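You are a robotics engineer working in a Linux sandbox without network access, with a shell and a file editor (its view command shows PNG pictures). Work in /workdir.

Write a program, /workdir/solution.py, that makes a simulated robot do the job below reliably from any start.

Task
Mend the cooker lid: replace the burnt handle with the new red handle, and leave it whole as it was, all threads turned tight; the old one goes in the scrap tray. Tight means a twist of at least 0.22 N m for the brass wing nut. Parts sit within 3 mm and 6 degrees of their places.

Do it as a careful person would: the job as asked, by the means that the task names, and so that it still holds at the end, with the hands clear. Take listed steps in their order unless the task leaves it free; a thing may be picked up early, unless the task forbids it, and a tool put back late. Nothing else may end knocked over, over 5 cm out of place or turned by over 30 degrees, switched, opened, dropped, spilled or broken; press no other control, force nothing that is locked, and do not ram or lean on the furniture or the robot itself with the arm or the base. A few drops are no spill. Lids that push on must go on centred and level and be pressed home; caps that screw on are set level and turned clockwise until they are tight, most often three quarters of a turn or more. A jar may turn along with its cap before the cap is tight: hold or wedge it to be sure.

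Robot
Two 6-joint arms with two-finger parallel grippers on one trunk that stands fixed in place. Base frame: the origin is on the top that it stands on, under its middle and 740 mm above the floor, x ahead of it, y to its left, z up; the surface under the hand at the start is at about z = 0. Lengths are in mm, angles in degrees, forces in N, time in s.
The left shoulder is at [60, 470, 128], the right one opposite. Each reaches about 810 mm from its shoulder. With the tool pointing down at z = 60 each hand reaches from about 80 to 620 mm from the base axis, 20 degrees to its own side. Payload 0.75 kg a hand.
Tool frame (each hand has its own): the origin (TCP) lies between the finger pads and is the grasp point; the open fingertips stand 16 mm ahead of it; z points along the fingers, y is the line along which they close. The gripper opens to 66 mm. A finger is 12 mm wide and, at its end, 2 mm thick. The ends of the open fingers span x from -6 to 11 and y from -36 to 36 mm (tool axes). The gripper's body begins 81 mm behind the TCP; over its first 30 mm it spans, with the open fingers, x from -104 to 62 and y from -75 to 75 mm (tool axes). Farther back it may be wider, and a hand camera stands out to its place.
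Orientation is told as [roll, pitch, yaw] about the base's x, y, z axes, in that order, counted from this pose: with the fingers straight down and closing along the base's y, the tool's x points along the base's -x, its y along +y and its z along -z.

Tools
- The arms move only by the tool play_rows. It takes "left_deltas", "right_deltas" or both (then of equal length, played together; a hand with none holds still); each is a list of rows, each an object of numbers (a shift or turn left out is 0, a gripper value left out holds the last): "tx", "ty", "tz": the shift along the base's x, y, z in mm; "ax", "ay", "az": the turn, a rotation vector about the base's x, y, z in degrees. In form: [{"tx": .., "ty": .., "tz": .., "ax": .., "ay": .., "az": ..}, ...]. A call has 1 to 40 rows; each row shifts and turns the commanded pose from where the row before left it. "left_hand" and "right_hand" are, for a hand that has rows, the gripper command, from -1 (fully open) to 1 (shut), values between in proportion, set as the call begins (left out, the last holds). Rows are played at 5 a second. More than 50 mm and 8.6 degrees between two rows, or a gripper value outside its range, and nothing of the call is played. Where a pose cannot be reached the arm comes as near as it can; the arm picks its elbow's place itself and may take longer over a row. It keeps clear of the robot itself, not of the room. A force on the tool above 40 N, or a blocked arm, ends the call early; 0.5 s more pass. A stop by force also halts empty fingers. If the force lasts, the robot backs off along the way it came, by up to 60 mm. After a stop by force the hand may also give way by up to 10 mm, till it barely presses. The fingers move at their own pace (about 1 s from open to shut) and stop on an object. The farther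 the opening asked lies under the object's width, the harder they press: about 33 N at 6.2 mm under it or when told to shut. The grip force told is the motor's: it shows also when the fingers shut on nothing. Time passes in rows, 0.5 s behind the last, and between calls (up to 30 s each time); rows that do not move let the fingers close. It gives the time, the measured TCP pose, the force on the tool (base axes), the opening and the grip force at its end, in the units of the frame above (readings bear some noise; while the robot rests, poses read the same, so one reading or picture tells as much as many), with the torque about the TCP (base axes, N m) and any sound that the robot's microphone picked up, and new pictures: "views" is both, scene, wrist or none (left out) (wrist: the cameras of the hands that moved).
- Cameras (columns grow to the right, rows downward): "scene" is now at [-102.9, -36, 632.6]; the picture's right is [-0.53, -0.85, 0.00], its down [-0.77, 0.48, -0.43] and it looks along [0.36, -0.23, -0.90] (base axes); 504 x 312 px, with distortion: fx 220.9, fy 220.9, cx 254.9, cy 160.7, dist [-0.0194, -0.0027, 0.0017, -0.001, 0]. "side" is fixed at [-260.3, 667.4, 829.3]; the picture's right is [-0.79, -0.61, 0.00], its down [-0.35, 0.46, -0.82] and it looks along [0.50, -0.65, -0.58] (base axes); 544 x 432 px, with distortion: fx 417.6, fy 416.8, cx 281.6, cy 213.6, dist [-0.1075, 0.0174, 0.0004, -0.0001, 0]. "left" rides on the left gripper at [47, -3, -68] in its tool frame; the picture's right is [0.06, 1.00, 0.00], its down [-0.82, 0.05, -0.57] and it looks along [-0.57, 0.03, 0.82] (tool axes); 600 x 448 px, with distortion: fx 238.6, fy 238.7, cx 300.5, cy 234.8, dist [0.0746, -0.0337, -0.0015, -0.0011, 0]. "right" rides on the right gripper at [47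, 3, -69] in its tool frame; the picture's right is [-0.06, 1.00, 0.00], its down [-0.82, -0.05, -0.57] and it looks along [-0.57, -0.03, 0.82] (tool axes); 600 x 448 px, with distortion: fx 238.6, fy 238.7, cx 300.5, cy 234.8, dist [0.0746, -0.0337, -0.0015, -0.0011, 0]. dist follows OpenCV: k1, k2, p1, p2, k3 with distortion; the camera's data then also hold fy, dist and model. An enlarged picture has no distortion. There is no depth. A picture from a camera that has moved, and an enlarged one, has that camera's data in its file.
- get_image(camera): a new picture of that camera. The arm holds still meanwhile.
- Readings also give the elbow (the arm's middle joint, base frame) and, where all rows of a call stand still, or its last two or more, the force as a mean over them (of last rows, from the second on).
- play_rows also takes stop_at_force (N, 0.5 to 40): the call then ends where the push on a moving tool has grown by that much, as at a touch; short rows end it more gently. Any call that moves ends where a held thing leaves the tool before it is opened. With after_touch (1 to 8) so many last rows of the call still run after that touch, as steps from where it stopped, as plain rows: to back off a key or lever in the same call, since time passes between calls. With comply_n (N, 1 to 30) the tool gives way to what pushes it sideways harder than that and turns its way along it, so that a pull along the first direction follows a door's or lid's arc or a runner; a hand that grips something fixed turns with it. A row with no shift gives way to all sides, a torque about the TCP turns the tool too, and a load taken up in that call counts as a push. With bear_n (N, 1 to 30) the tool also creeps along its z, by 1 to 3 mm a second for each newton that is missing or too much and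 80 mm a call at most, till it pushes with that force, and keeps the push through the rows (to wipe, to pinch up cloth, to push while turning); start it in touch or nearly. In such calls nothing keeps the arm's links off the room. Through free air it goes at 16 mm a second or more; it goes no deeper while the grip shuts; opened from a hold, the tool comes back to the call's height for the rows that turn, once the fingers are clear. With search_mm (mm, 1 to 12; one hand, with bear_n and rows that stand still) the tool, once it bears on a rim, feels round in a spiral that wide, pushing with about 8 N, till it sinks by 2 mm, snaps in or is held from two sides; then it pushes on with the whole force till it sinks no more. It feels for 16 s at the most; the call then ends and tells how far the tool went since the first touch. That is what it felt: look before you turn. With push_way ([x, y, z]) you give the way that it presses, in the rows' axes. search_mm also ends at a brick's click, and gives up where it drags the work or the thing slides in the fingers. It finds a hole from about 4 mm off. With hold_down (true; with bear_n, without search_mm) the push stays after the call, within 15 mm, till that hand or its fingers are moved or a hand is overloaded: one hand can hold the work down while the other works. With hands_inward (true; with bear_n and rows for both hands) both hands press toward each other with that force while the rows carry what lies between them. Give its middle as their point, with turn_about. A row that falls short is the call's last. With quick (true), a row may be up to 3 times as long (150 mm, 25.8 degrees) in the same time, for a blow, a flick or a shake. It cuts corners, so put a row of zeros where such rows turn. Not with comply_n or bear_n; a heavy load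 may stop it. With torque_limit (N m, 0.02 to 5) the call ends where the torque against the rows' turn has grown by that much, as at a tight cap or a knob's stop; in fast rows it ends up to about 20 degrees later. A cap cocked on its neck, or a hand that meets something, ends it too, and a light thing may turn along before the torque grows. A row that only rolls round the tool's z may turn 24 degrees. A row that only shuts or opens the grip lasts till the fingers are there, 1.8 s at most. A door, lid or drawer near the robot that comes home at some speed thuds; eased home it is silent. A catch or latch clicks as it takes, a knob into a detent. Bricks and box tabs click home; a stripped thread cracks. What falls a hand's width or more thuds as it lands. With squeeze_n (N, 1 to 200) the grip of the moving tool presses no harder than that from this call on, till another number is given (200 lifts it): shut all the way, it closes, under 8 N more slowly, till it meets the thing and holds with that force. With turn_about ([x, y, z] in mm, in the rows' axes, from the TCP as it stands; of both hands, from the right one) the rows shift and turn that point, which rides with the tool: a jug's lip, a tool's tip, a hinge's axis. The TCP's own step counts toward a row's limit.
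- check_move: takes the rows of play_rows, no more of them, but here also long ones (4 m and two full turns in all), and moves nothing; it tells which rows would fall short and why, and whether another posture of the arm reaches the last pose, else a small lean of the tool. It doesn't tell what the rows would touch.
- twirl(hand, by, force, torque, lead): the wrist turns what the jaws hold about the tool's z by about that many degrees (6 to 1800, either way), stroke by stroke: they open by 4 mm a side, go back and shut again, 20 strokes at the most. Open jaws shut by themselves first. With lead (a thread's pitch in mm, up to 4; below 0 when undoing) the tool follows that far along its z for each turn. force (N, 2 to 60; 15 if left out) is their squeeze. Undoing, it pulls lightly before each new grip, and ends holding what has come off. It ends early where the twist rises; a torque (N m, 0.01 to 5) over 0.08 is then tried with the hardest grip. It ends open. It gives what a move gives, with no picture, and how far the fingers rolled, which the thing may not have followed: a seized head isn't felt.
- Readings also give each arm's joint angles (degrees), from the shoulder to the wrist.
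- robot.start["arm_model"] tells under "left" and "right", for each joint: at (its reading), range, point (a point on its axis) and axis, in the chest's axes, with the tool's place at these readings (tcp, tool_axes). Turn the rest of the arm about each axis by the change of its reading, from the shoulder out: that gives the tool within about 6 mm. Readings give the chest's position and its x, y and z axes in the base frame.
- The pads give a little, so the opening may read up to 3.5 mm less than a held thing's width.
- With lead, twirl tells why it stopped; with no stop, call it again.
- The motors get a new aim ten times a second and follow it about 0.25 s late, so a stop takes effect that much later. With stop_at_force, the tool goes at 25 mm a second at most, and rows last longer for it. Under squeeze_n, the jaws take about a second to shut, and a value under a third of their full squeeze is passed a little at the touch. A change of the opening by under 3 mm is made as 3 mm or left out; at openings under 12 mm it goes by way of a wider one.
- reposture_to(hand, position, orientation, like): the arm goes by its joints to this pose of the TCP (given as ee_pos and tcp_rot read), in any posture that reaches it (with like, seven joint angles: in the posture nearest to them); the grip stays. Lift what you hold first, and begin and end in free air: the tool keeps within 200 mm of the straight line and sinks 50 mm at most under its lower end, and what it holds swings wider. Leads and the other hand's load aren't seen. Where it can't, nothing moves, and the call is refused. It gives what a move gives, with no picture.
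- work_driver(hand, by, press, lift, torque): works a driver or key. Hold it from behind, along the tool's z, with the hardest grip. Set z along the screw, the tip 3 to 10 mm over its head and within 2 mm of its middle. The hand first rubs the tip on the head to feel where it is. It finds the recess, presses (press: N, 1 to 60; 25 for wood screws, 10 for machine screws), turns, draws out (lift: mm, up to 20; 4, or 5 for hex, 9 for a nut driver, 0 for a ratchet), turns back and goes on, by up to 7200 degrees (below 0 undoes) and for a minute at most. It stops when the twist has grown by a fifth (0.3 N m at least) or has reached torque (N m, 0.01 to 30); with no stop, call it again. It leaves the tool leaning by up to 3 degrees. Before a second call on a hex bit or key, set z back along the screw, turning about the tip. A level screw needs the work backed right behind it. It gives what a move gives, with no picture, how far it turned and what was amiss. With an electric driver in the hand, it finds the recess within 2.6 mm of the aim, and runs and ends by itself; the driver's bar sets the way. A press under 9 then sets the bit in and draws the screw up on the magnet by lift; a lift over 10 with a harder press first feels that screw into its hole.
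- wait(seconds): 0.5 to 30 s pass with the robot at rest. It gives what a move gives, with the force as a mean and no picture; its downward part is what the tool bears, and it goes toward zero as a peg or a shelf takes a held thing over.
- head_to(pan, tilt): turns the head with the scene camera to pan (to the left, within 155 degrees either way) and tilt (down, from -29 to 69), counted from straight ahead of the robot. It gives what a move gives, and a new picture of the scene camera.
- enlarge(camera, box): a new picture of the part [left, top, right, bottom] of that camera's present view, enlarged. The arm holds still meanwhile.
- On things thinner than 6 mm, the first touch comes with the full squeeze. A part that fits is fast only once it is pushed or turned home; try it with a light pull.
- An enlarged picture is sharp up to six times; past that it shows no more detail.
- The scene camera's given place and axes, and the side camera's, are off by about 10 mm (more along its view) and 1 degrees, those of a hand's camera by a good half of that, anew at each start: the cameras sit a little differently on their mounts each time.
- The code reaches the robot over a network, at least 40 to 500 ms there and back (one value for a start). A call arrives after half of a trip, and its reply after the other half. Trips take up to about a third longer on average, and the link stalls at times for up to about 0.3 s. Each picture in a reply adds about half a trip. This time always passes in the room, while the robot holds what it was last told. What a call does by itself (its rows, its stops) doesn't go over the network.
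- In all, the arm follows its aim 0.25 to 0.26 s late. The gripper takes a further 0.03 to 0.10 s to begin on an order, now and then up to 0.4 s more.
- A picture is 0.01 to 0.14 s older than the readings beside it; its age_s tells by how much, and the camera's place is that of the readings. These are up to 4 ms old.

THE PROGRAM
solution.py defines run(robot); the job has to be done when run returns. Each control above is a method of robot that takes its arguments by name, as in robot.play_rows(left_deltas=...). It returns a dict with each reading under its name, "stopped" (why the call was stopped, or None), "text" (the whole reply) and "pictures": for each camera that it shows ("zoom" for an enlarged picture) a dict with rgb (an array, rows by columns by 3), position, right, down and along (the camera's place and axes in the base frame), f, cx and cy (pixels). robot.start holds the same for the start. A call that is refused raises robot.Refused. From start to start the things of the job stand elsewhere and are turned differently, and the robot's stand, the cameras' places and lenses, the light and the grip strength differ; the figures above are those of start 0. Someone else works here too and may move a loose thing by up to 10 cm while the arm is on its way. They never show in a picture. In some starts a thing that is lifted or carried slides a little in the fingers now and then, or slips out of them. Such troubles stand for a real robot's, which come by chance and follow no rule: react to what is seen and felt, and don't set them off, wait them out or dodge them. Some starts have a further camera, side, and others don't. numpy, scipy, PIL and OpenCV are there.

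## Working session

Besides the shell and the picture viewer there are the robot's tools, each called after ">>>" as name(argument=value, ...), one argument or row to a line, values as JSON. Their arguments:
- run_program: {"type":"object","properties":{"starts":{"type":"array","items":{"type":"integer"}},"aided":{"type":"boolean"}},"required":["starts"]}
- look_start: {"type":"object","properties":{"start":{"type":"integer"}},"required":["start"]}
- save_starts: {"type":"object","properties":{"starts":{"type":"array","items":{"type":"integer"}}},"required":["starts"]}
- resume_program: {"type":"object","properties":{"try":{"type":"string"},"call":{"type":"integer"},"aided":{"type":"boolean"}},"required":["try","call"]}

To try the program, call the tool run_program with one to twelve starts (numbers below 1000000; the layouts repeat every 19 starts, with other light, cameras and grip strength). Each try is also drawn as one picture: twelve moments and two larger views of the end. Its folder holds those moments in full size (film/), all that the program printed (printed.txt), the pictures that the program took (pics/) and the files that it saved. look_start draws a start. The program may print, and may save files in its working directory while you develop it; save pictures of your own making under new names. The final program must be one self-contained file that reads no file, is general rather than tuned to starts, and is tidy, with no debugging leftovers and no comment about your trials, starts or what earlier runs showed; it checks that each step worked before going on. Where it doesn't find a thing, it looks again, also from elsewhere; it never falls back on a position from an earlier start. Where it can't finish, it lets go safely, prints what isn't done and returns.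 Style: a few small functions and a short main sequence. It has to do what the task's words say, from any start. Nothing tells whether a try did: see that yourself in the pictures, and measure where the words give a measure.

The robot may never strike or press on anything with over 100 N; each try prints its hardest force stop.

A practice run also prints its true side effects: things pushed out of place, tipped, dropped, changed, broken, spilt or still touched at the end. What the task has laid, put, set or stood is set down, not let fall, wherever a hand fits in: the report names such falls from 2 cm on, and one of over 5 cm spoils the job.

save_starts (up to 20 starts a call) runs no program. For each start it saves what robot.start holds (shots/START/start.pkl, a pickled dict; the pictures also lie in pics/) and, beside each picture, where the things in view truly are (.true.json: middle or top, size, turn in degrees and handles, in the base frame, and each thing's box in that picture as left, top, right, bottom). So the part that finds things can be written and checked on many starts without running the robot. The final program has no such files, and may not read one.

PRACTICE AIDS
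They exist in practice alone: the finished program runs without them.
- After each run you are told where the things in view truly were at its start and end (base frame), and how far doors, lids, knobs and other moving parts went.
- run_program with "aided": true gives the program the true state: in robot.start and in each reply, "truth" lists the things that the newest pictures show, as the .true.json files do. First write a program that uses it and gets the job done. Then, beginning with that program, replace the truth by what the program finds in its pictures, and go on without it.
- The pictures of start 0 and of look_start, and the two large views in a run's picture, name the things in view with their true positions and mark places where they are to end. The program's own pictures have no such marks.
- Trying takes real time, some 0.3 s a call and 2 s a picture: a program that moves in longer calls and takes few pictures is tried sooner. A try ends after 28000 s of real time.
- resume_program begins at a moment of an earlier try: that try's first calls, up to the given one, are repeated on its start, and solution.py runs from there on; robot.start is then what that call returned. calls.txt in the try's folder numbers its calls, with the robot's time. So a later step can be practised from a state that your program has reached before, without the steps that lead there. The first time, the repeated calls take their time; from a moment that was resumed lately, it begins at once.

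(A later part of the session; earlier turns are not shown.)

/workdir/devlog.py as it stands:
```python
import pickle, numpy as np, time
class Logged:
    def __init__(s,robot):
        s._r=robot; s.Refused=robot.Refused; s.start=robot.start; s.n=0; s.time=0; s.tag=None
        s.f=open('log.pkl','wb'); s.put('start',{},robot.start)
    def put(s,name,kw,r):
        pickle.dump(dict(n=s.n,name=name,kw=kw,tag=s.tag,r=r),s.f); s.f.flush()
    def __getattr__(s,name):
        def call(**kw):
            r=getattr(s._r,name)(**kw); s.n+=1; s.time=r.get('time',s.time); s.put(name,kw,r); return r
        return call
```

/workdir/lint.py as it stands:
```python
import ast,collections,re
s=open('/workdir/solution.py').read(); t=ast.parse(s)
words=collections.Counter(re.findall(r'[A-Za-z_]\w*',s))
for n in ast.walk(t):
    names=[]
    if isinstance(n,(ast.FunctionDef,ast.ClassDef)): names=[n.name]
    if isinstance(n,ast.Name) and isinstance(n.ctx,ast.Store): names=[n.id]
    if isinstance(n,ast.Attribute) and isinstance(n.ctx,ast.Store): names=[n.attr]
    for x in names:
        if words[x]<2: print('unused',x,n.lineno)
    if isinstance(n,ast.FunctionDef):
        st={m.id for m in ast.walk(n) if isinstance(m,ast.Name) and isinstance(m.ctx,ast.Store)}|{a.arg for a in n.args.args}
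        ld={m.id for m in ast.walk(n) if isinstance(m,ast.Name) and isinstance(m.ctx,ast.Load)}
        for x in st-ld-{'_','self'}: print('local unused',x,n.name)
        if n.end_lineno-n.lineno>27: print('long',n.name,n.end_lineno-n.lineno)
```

View /workdir/runs/075_start121/film.png

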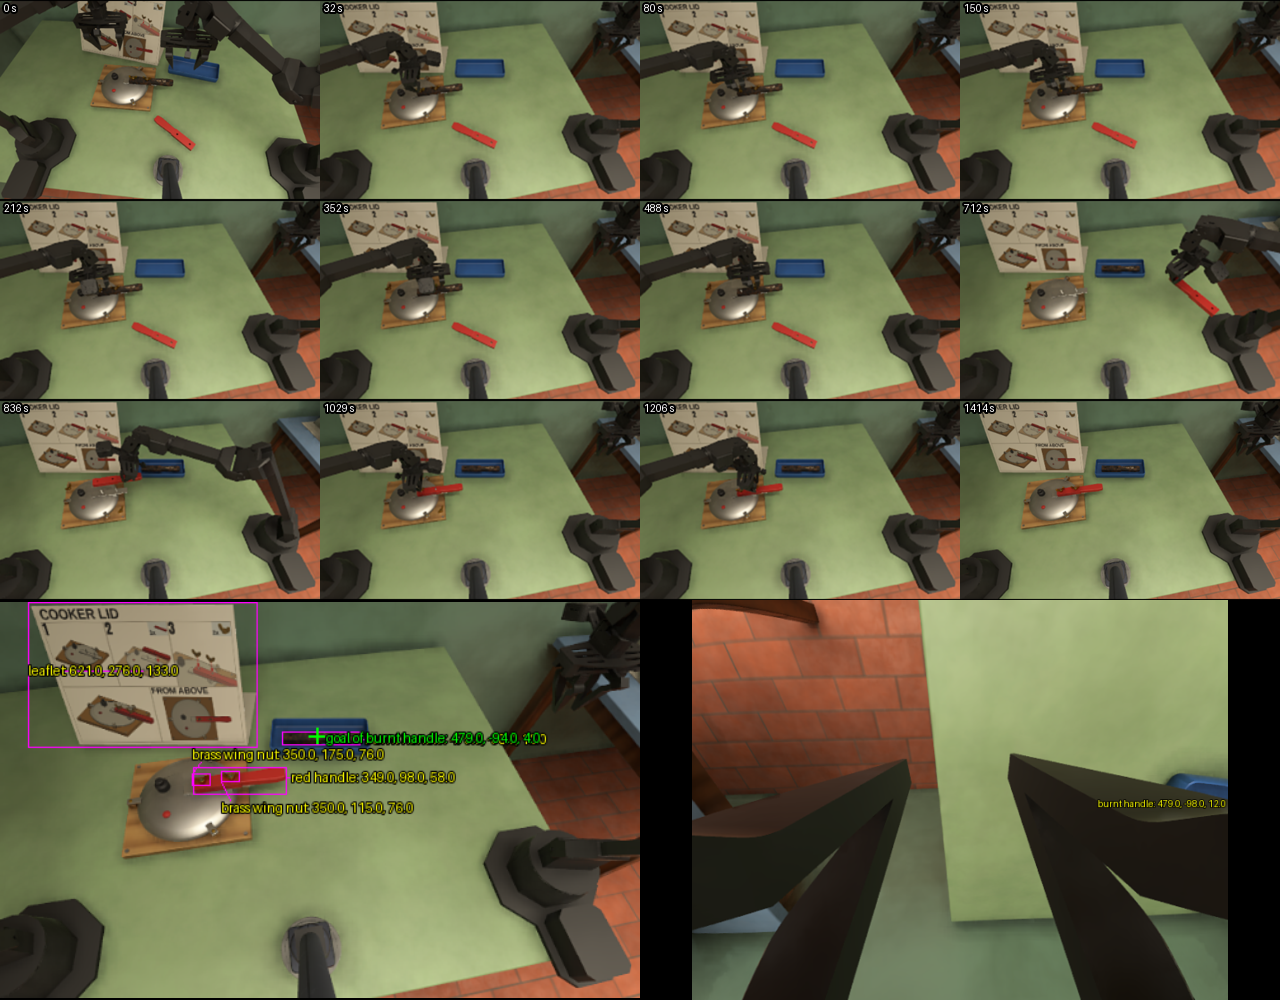

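View /tmp/endA.png

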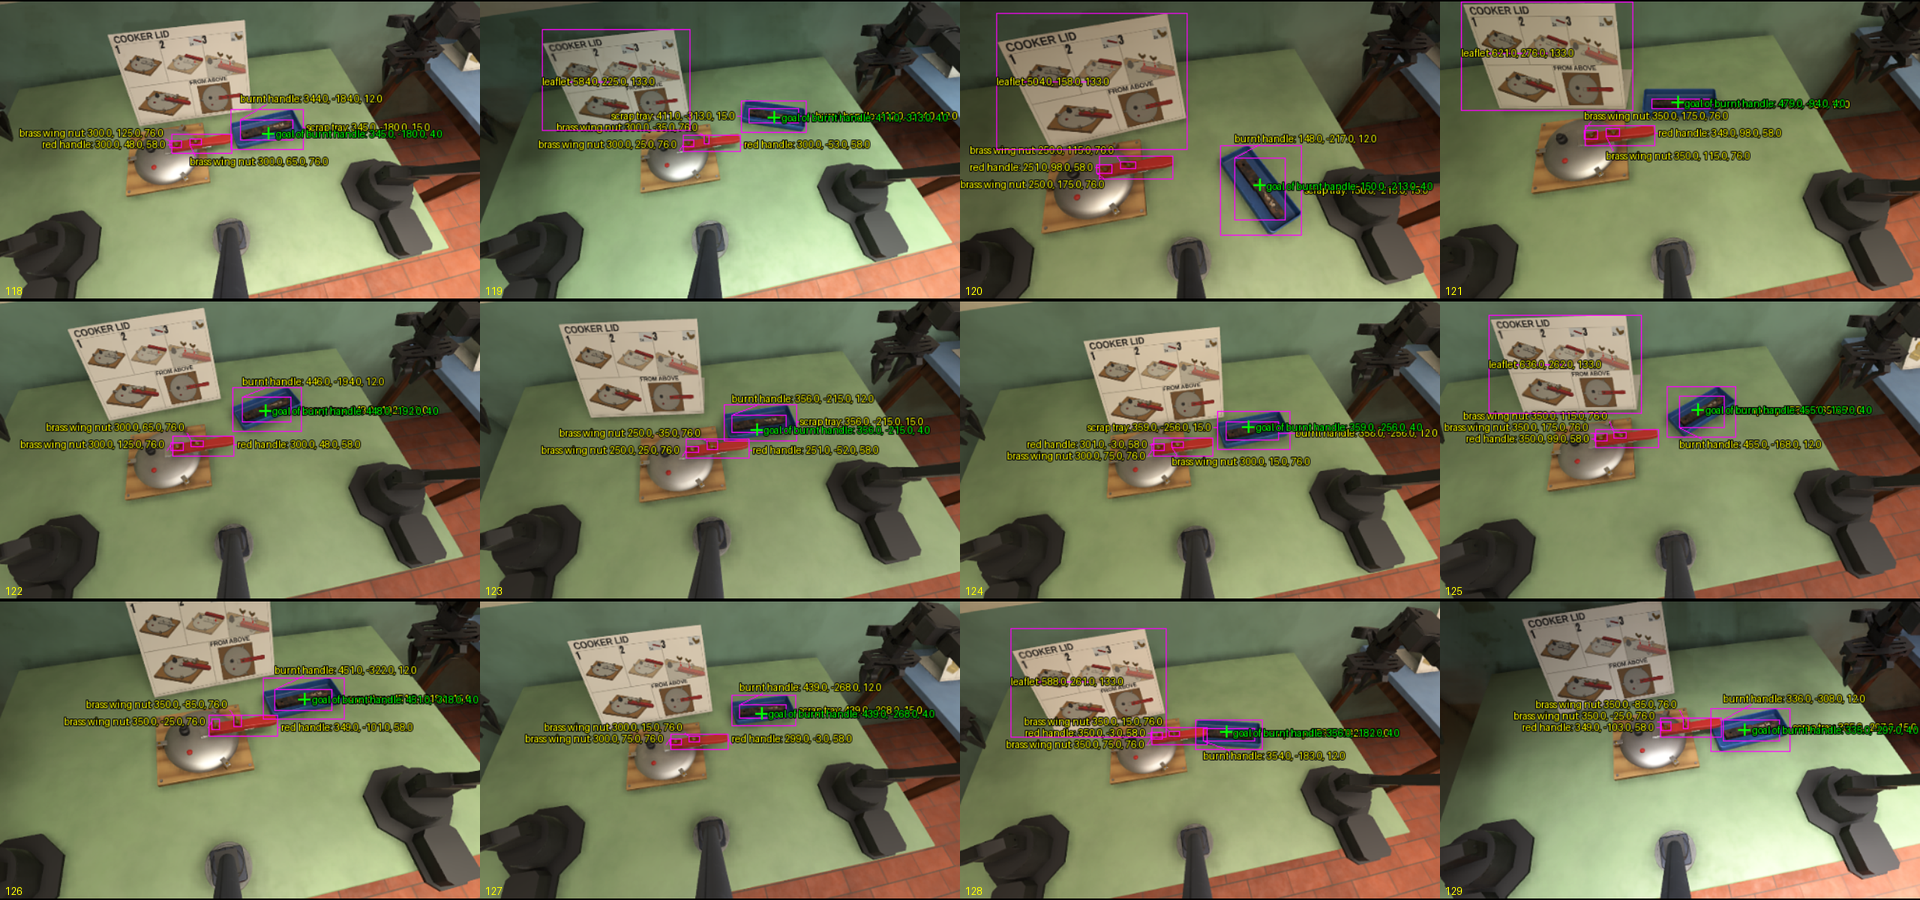

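View /tmp/endB.png

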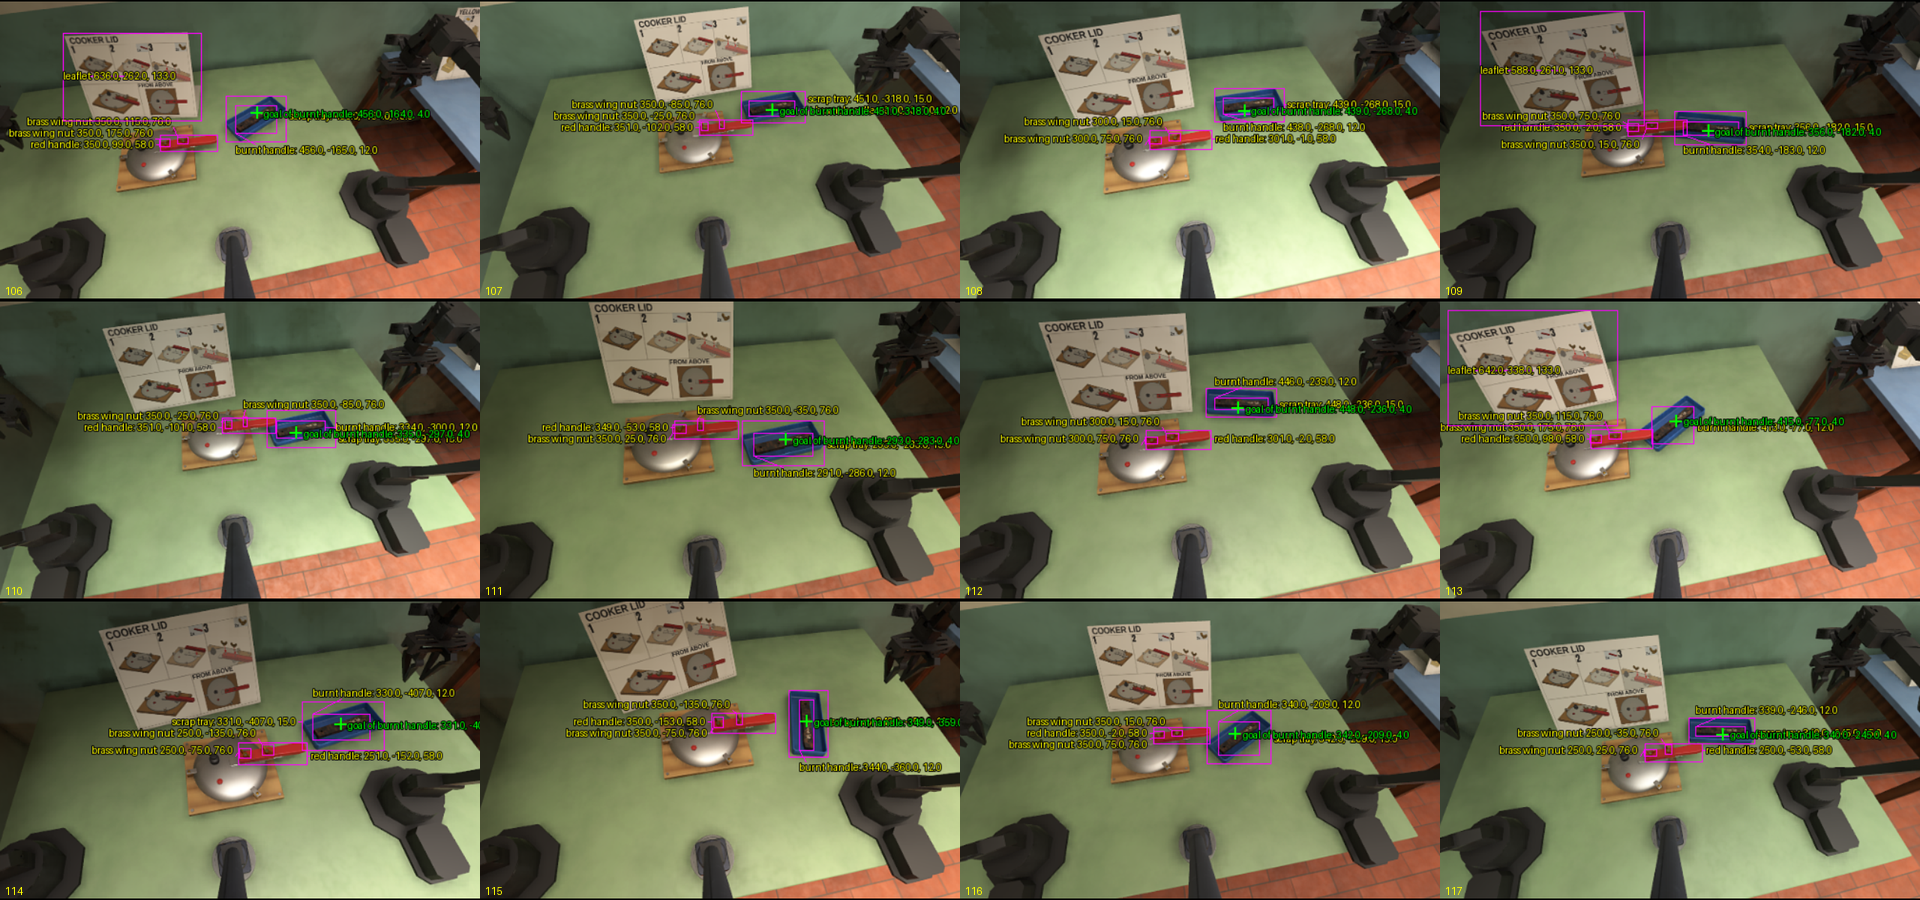

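```bash
cd /workdir; cat v.py; cat t29.py; cat xhead.py; awk '$2>600 && $2<900' runs/075_start121/calls.txt | awk '{printf "%s:%s:%s  ", $1,$2,substr($4,1,4)}'; echo; ls runs/075_start121/pics | wc -l;  ls runs/075_start121/pics | head
```

```text
import sys
exec(open('/workdir/xhead.py').read())
# v.py RUN START COLS WIDTH calls...
L=loadlog(sys.argv[1],sys.argv[2]); ims=[];lab=[]
for e in L:
    if str(e['n']) in sys.argv[5:]:
        for c,p in e['r'].get('pictures',{}).items(): ims.append((255*(p['rgb']/255)**0.8).astype(np.uint8)); lab.append(f"{e['n']} {c}")
montage(ims,int(sys.argv[3]),int(sys.argv[4]),labels=lab)
import sys,glob,cv2,json,numpy as np
from lm import montage
d=sys.argv[1]; a,b=int(sys.argv[2]),int(sys.argv[3]); ims=[];lab=[]
for p in sorted(glob.glob(d+'/pics/*.png')):
    n=int(p.split('/')[-1].split('_')[0])
    if a<=n<=b:
        ims.append((255*(cv2.imread(p)[:,:,::-1]/255)**0.8).astype(np.uint8)); lab.append(p.split('/')[-1][:-4]); print(lab[-1],np.round(json.load(open(p[:-4]+'.json'))['position'],1))
montage(ims,int(sys.argv[4]),int(sys.argv[5]),out=sys.argv[6],labels=lab)
import sys,glob,pickle,os,time; sys.path.insert(0,'/workdir')
import numpy as np
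np.set_printoptions(precision=2,suppress=True,linewidth=200)
ROBOT=[None]; OUT=[open('dbg.txt','w') if '/runs/' in os.getcwd() else sys.stdout]
def debug(*a):
    r=ROBOT[0]
    print('#%d'%(r.n if r else 0),*[round(float(x),2) if isinstance(x,(float,np.floating)) else x for x in a],flush=True,file=OUT[0])
for f in sorted(glob.glob('/workdir/src/[a-z]_*.py')): exec(compile(open(f).read(),f,'exec'),globals())
from devlog import Logged
def tool(point,yaw): return place(*point,yaw)@DOWN
def truth(robot,names=('nut',)):
    r=robot.get_image(camera='scene')
    debug('truth',[(t['centre'],t['yaw'],t['tilt']) for t in r.get('truth',[]) if any(n in t['name'] for n in names) and 'centre' in t])
def loadlog(run,start=None):
    f=open(glob.glob(f'/workdir/runs/{int(run):03d}_start{"*" if start is None else start}/log.pkl')[0],'rb'); L=[]
    while True:
        try: L.append(pickle.load(f))
        except (EOFError,pickle.UnpicklingError): return L
class Replay:
    Refused=RuntimeError
    def __init__(s,L,n=0): s.L=L; s.start=L[0]['r']; s.n=n
    def __getattr__(s,name):
        def call(**kw):
            s.n+=1; e=s.L[s.n]; assert e['name']==name,(s.n,name,e['name']); return e['r']
        return call
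def overlay(views,reach=1.5,gamma=0.7):
    ims={}
    for v in views:
        p=v[0]; im=ims.setdefault(id(p),np.ascontiguousarray((255*(p.rgb/255)**gamma).astype(np.uint8)))
        pts,px,nm,good=match(*v,reach); at=p.pixels(apply(v[2],pts)) if len(pts) else []
        for x,y,g in zip(at,px,good): cv2.circle(im,(int(round(x[0])),int(round(x[1]))),1,(0,255,0) if g and size(x-y)<1.5 else (255,0,255),-1)
    return list(ims.values())
FITS=[]
def spy():
    global fit
    plain=fit
    def fit(guess,spread,views,reaches):
        out=plain(guess,spread,views,reaches); FITS.append((overlay(views(np.array(guess,float))),overlay(views(out[0])))); return out
from lm import montage
def parts_of(job):
    c=job.scene; return dict(lid=c.lid,tray=c.tray,old=c.old,new=c.new,a=c.nuts[0],b=c.nuts[1])
LEE=dict(FLAT=FLAT,FREE=FREE,FIXED=FIXED,ON_STUD=ON_STUD)
def keep(job,name):
    P=parts_of(job)
    st=dict(parts={k:{a:v for a,v in p.__dict__.items() if a not in('name','features','focus','span','turns','bodies','stances')} for k,p in P.items()})
    st['arms']={s:{k:getattr(a,k) for k in a.__dict__ if k not in('robot','view','load','landmarks','scene')} for s,a in job.arms.items()}
    st['load']={s:[k for k,p in P.items() if p is a.load] for s,a in job.arms.items()}
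    st['locked']={s:bool(a.landmarks) for s,a in job.arms.items()}
    st['active']=job.active and job.active.side; st['start']=START[0]; st['n']=job.robot.n
    pickle.dump(st,open(f'state_{name}.pkl','wb')); debug('KEPT',name,'call',job.robot.n,'t',job.robot.time)
START=[None]; FIRST=[0]; RESUME=[None]
def restore(robot,run,name):
    st=pickle.load(open(f'/workdir/runs/{run}/state_{name}.pkl','rb'))
    robot.start=START[0]=st['start']; job=Job(robot); robot.n=st['n']
    P=parts_of(job)
    for k,d in st['parts'].items():
        d.pop('lies',None); P[k].__dict__.update(d); P[k].leeway=[v for v in LEE.values() if v==P[k].leeway][0]
    for s,a in job.arms.items():
        a.__dict__.update(st['arms'][s]); a.load=P[st['load'][s][0]] if st['load'][s] else None
        if st['locked'][s]: a.landmarks=[(f,P['lid'].pose) for f in P['lid'].features+SCREWS]
    job.active=st['active'] and job.arms[st['active']]
    return job
def begin(robot,run=None,name=None):
    robot=ROBOT[0]=Logged(robot)
    if RESUME[0]: run,name=RESUME[0]; FIRST[0]=int(name) if name.isdigit() else 0
    if run is None: START[0]=robot.start; return Job(robot)
    job=restore(robot,run,name)
    r=robot.wait(seconds=0.5)
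    for a in job.arms.values(): a.note(r)
    return job
391:605.0:play  392:606.0:play  393:607.2:play  394:608.3:wait  395:608.4:get_  396:609.3:repo  397:613.3:play  398:614.3:play  399:615.2:play  400:616.3:wait  401:616.4:get_  402:616.7:enla  403:617.9:wait  404:617.9:get_  405:618.0:enla  406:619.3:repo  407:624.5:play  408:626.1:play  409:627.1:play  410:628.2:wait  411:628.2:get_  412:628.3:enla  413:629.5:play  414:631.1:play  415:632.2:wait  416:632.2:get_  417:632.4:enla  418:633.5:play  419:635.1:play  420:638.3:play  421:639.3:wait  422:639.4:get_  423:639.5:enla  424:640.8:play  425:641.6:repo  426:645.2:play  427:646.2:play  428:647.2:wait  429:647.3:get_  430:647.4:enla  431:648.4:repo  432:649.4:play  433:651.5:play  434:652.6:wait  435:652.7:get_  436:652.8:enla  437:654.0:wait  438:654.0:get_  439:656.5:play  440:657.5:play  441:658.4:play  442:659.4:play  443:660.4:play  444:661.4:play  445:662.4:play  446:663.4:play  447:664.3:play  448:665.4:wait  449:665.5:get_  450:665.6:enla  451:667.6:play  452:669.2:play  453:670.0:repo  454:674.9:play  455:675.8:play  456:676.8:play  457:677.9:wait  458:678.0:get_  459:678.3:enla  460:681.7:repo  461:687.7:play  462:688.8:wait  463:688.9:get_  464:689.0:enla  465:690.0:repo  466:690.9:play  467:692.9:play  468:693.9:play  469:695.0:wait  470:695.0:get_  471:695.2:enla  472:696.9:play  473:698.0:wait  474:698.1:get_  475:698.2:enla  476:699.3:play  477:700.9:play  478:703.7:play  479:704.8:wait  480:704.9:get_  481:705.0:enla  482:706.5:play  483:707.3:repo  484:711.7:play  485:715.6:play  486:716.5:repo  487:723.5:play  488:725.0:play  489:726.1:wait  490:726.2:get_  491:726.3:enla  492:727.5:wait  493:727.6:get_  494:728.9:play  495:730.0:play  496:731.0:play  497:732.0:play  498:733.0:play  499:734.1:play  500:735.1:play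  501:736.1:play  502:737.1:wait  503:737.2:get_  504:738.3:play  505:739.2:play  506:740.2:play  507:741.2:play  508:742.2:play  509:743.2:play  510:744.2:play  511:745.1:play  512:746.1:play  513:747.1:play  514:748.1:play  515:749.2:wait  516:749.2:get_  517:749.4:enla  518:750.7:play  519:751.5:repo  520:752.7:play  521:753.5:repo  522:759.3:play  523:761.5:play  524:762.5:play  525:763.5:play  526:764.5:play  527:765.4:play  528:766.4:play  529:767.4:play  530:768.4:play  531:769.4:play  532:770.4:play  533:771.3:play  534:772.3:play  535:773.3:play  536:774.3:play  537:775.3:play  538:776.2:play  539:777.2:play  540:778.2:play  541:779.2:play  542:781.0:play  543:781.8:repo  544:782.6:repo  545:785.8:play  546:786.7:play  547:787.7:play  548:788.8:wait  549:788.9:get_  550:789.8:repo  551:793.0:play  552:794.0:play  553:794.9:play  554:796.0:wait  555:796.1:get_  556:796.4:enla  557:799.8:repo  558:803.9:play  559:805.0:wait  560:805.1:get_  561:805.2:enla  562:806.2:repo  563:807.2:play  564:809.8:play  565:810.7:play  566:811.8:wait  567:811.9:get_  568:812.0:enla  569:814.2:play  570:815.3:wait  571:815.3:get_  572:815.4:enla  573:816.6:play  574:818.2:play  575:822.2:play  576:823.2:wait  577:823.3:get_  578:823.4:enla  579:825.5:play  580:826.3:repo  581:828.5:play  582:829.5:play  583:830.3:repo  584:836.5:play  585:837.9:play  586:838.9:wait  587:839.0:get_  588:839.1:enla  589:840.3:wait  590:840.4:get_  591:841.5:play  592:842.4:play  593:843.4:play  594:844.6:play  595:845.6:play  596:846.6:play  597:847.6:play  598:848.5:play  599:849.6:wait  600:849.7:get_  601:850.8:play  602:851.7:play  603:852.7:play  604:853.7:play  605:854.7:play  606:855.7:play  607:856.7:wait  608:856.8:get_  609:856.9:enla  610:860.2:play  611:861.6:play  612:862.6:play  613:863.6:play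  614:864.6:play  615:865.5:play  616:866.5:play  617:867.5:play  618:868.6:wait  619:868.6:get_  620:868.8:enla  621:870.7:play  622:871.7:play  623:872.5:repo  624:874.6:repo  625:875.4:repo  626:878.4:play  627:880.2:play  628:881.2:play  629:882.2:wait  630:882.3:get_  631:882.4:enla  632:883.6:play  633:885.2:play  634:886.2:wait  635:886.3:get_  636:886.4:enla  637:887.5:play  638:889.1:play  639:891.1:play  640:892.2:wait  641:892.3:get_  642:892.4:enla  643:894.0:play  644:894.8:repo  
432
000_left.json
000_left.png
000_right.json
000_right.png
000_scene.json
000_scene.png
000_side.json
000_side.png
006_scene.json
006_scene.png
```

```bash
cd /workdir; python3 t29.py runs/075_start121 478 620 5 380 /tmp/m.png
```

```text
479_right [ 458.1 -192.4   96. ]
480_zoom [ 458.1 -192.4   95.9]
482_right [ 457.9 -192.4   95.5]
493_right [ 458.3 -195.5   57.9]
494_zoom [ 458.3 -195.5   57.9]
503_right [135.7 -80.8 266.4]
504_zoom [135.7 -80.8 266.5]
508_right [217.5  75.6 201.3]
509_zoom [217.5  75.6 201.3]
515_right [217.2  76.  111.6]
516_zoom [217.2  76.  111.6]
519_right [216.8  75.4  86.2]
520_zoom [216.8  75.4  86.2]
525_right [217.4  76.2 117.9]
526_zoom [217.4  76.2 118. ]
536_right [349.4 -13.7 157.4]
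537_zoom [349.4 -13.7 157.4]
539_right [349.4 -13.7 157.4]
549_right [347.  -14.4 162.7]
563_right [347.7 -12.7 149.5]
564_zoom [347.6 -12.7 149.5]
597_right [ 206.4 -126.3  200.3]
603_right [ 199.8 -197.8  264.6]
604_zoom [ 199.8 -197.8  264.6]
608_right [ 216.2 -239.9  175. ]
609_zoom [ 216.2 -239.9  175. ]
615_right [ 217.1 -239.5   91.6]
616_zoom [ 217.1 -239.6   91.6]
619_right [ 215.6 -240.6   62.1]
620_zoom [ 215.6 -240.6   62.1]
```

View /tmp/m.png

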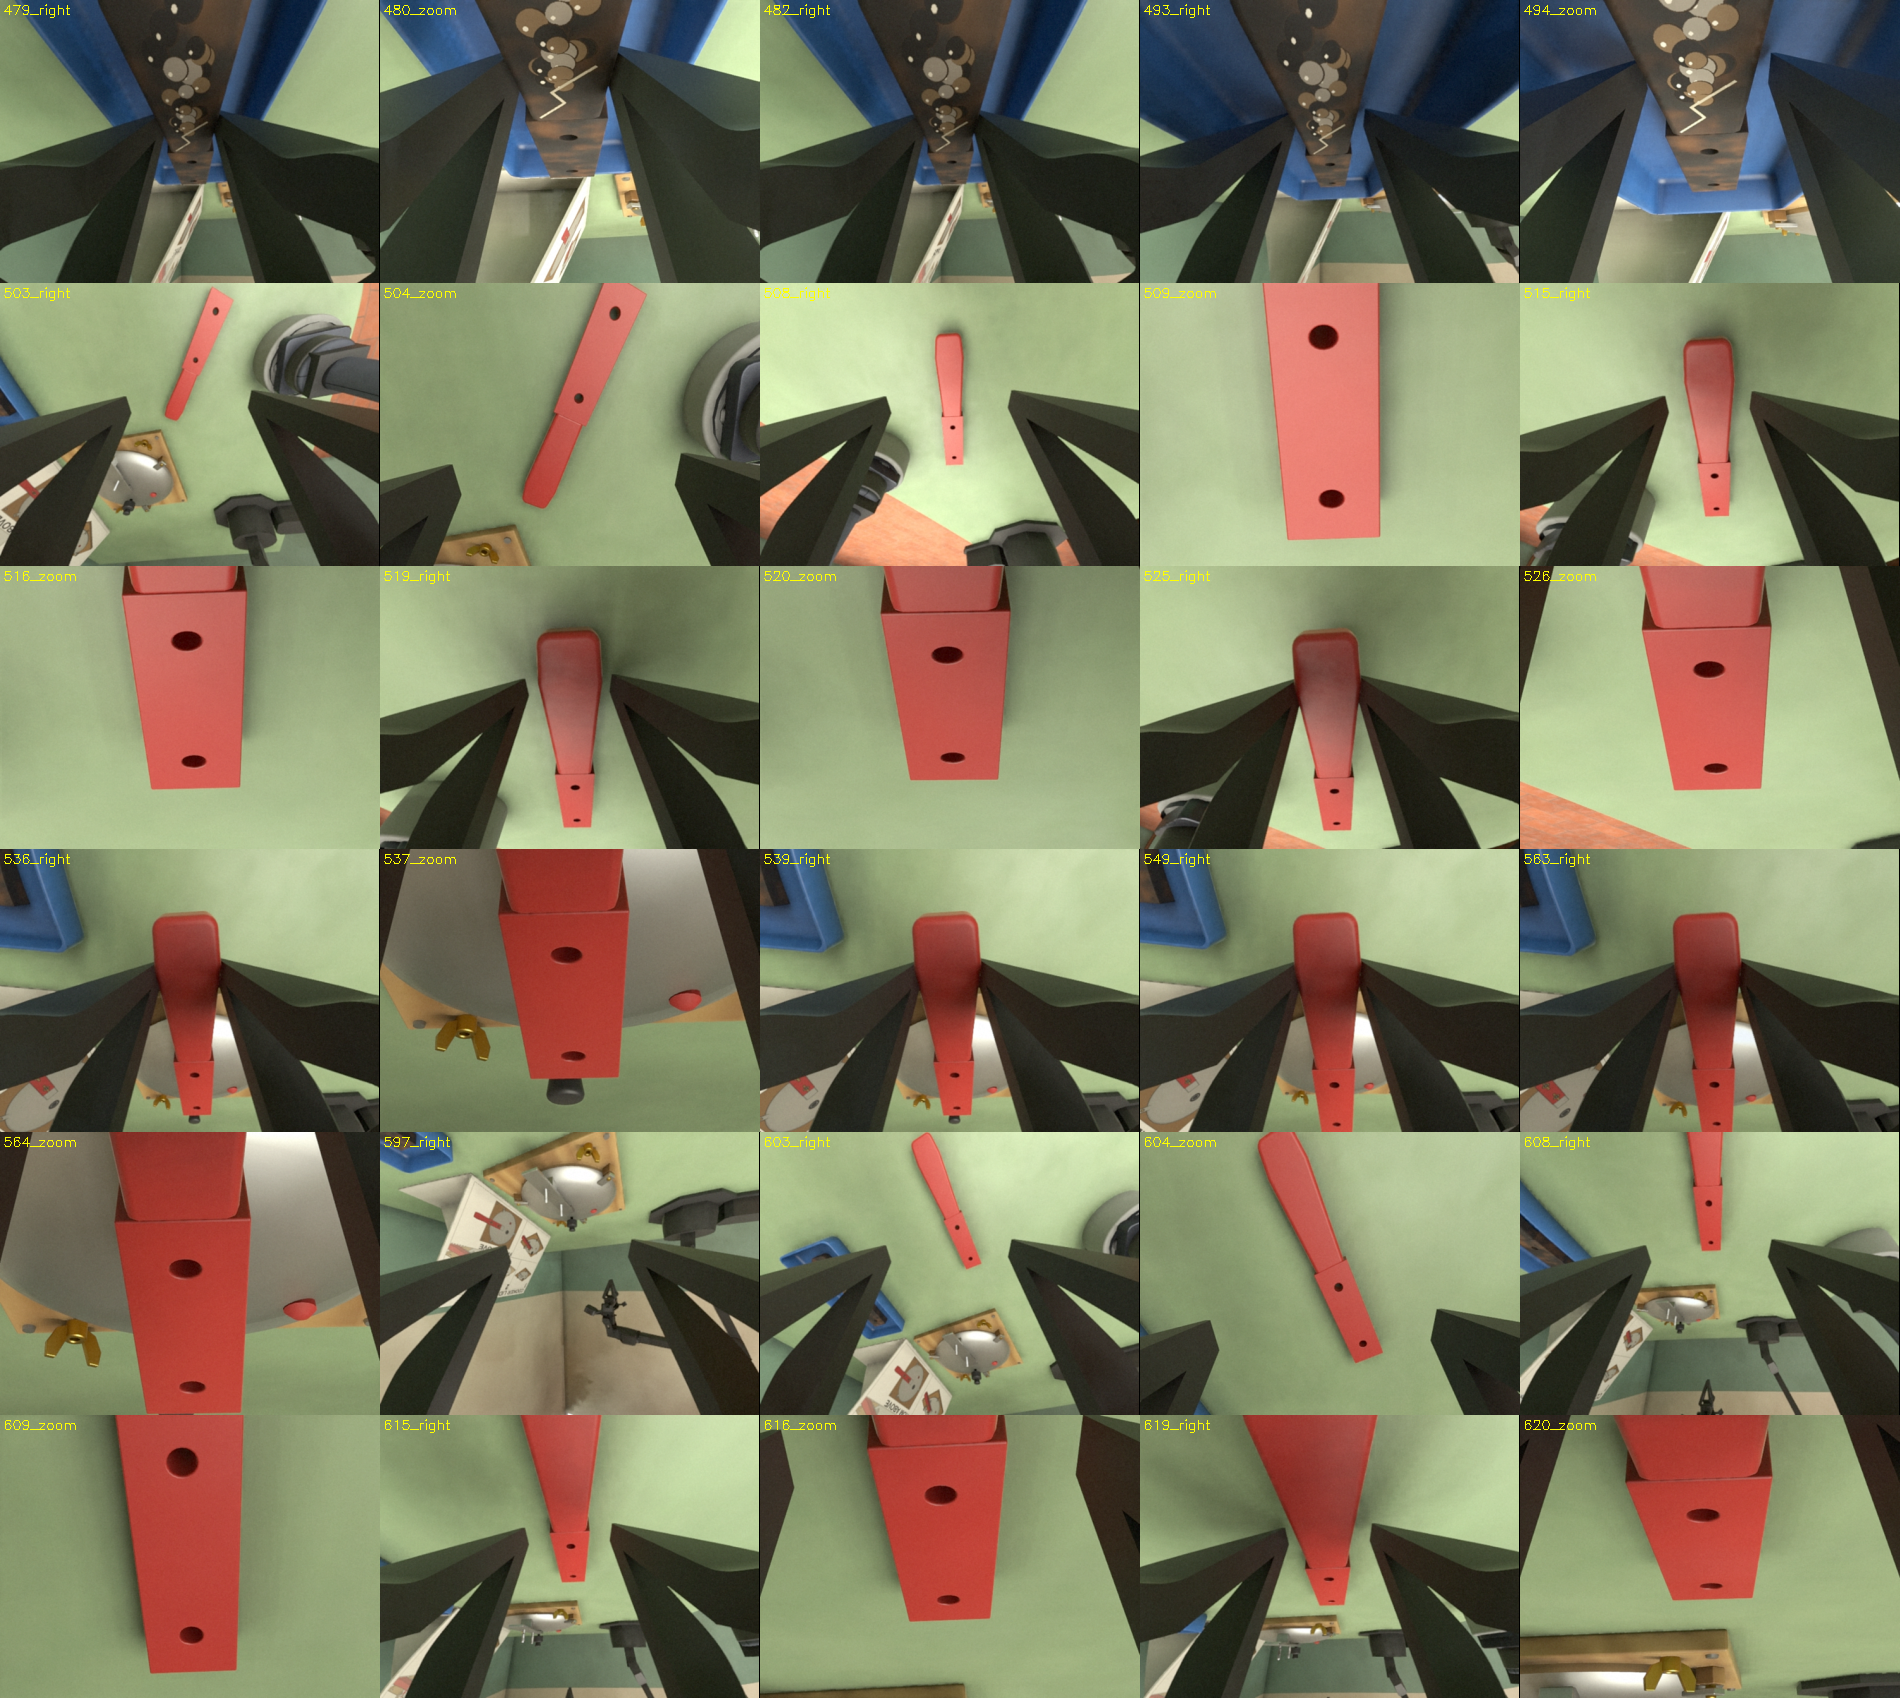

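```bash
cd /workdir; for d in runs/071_* runs/072_* runs/073_* runs/075_*; do if cmp -s $d/solution.py solution.py; then echo "$d: $(cat $d/printed.txt | cut -c1-110 | tr '\n' '|')"; fi; done; cmp solution.py final_072.py && python3 lint.py; awk 'length>120' solution.py | wc -l; grep -n -E 'open\(|pickle|truth|debug' solution.py
python3 - <<'E'
import re
for s in (120,125,127):
    L=[l.split() for l in open(f'/workdir/runs/075_start{s}/calls.txt')]
    print(s,len(L))
E
ls runs/075_start120/pics | grep png | awk -F_ '{printf "%s ",$1}'
```

```text
runs/072_start100: 
runs/072_start101: Trouble: the red handle is not where it should be.|
runs/072_start102: Trouble: the red handle has slipped out of the fingers.|Trouble: the inner wing nut is not where it should be.|
runs/072_start103: 
runs/072_start104: 
runs/072_start105: 
runs/072_start94: Trouble: the red handle has slipped out of the fingers.|
runs/072_start95: 
runs/072_start96: 
runs/072_start97: Trouble: the burnt handle has slipped out of the fingers.|
runs/072_start98: 
runs/072_start99: 
runs/073_start106: 
runs/073_start107: 
runs/073_start108: 
runs/073_start109: 
runs/073_start110: Trouble: the outer wing nut is not where it should be.|
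runs/073_start111: Trouble: the right arm was stopped (stopped in row 3 (right hand): the held thing left the tool; the commanded|Trouble: the burnt handle has slipped out of the fingers.|
runs/073_start112: 
runs/073_start113: Trouble: the right arm was stopped (stopped in row 11 (right hand): the force on the tool passed its limit at |
runs/073_start114: Trouble: the red handle has slipped out of the fingers.|
runs/073_start115: Trouble: the red handle is not where it should be.|
runs/073_start116: Trouble: the inner wing nut is not where it should be.|
runs/073_start117: 
runs/075_start118: 
runs/075_start119: 
runs/075_start120: Trouble: the inner wing nut is not where it should be.|
runs/075_start121: Trouble: a place is beyond the right arm's reach.|
runs/075_start122: 
runs/075_start123: 
runs/075_start124: 
runs/075_start125: Trouble: the red handle is not where it should be.|
runs/075_start126: 
runs/075_start127: Trouble: the red handle is not where it should be.|
runs/075_start128: 
runs/075_start129: 
unused run 1351
0
120 949
125 905
127 864
000 000 000 000 006 007 008 009 010 011 017 021 028 035 036 043 044 052 053 057 058 067 068 080 081 093 094 1003 1004 106 107 117 118 128 129 140 141 152 153 164 165 174 175 184 185 194 195 204 205 211 213 215 224 225 233 234 240 241 249 250 253 254 264 265 276 277 292 293 302 303 311 312 325 326 336 337 349 350 359 360 369 370 378 379 388 389 398 399 405 406 408 417 418 428 431 437 443 444 446 447 454 455 459 460 465 466 472 473 479 480 482 491 492 500 501 506 507 513 514 518 519 525 526 536 537 539 544 552 553 563 564 575 576 585 591 592 593 594 595 596 597 598 599 605 606 611 612 618 619 623 624 630 631 637 638 640 650 651 660 661 664 665 671 672 678 679 681 682 701 702 710 711 719 720 730 731 741 742 749 750 761 762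 770 771 780 781 797 798 809 810 821 822 831 832 836 837 845 846 852 853 855 856 875 876 884 885 895 896 906 907 918 919 927 928 936 937 947 948 956 957 970 971 980 981 991 992 
```

View /workdir/runs/075_start120/film.png

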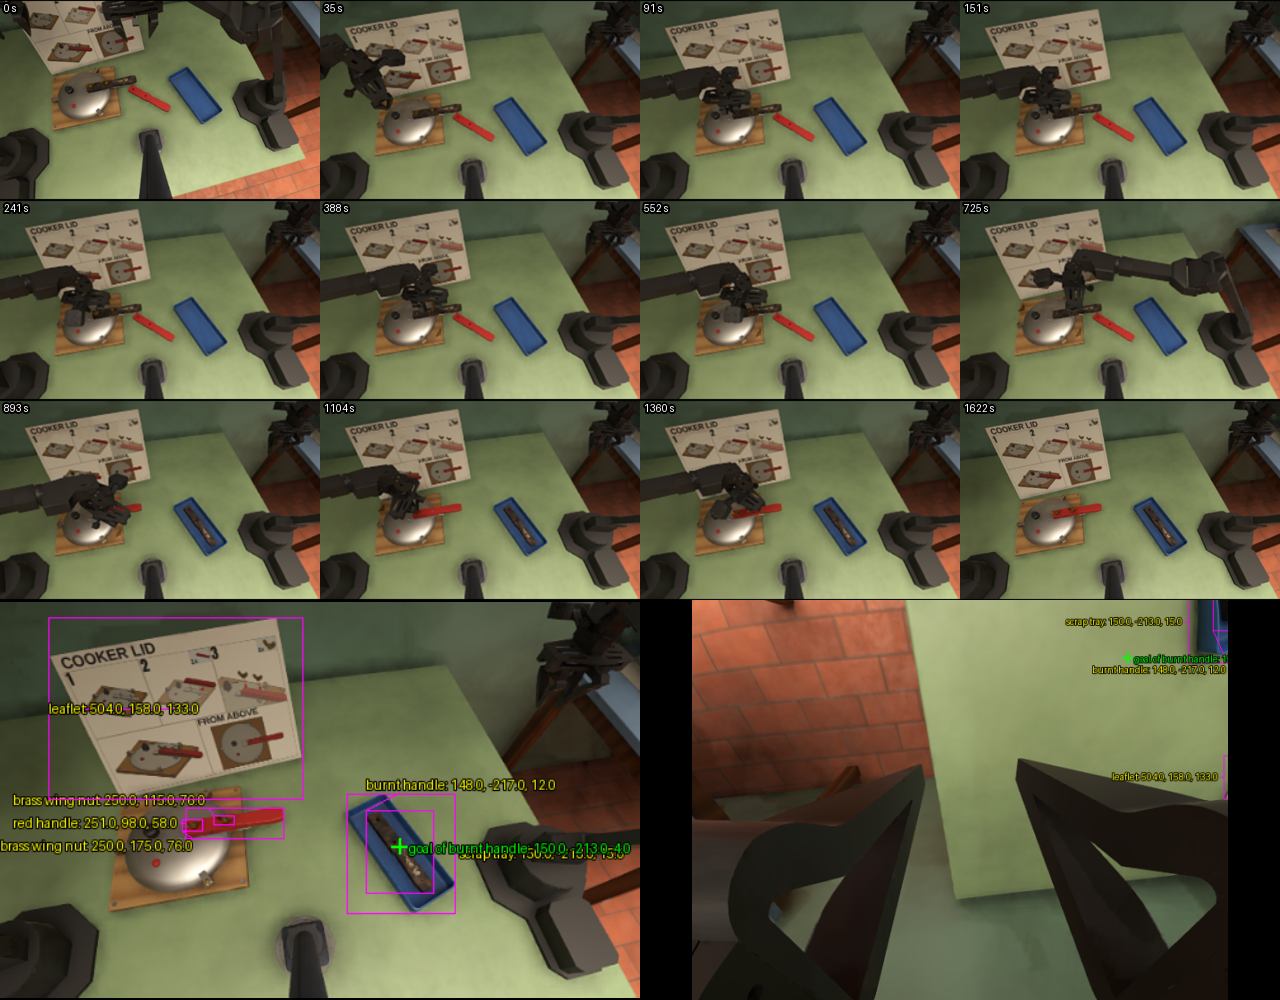

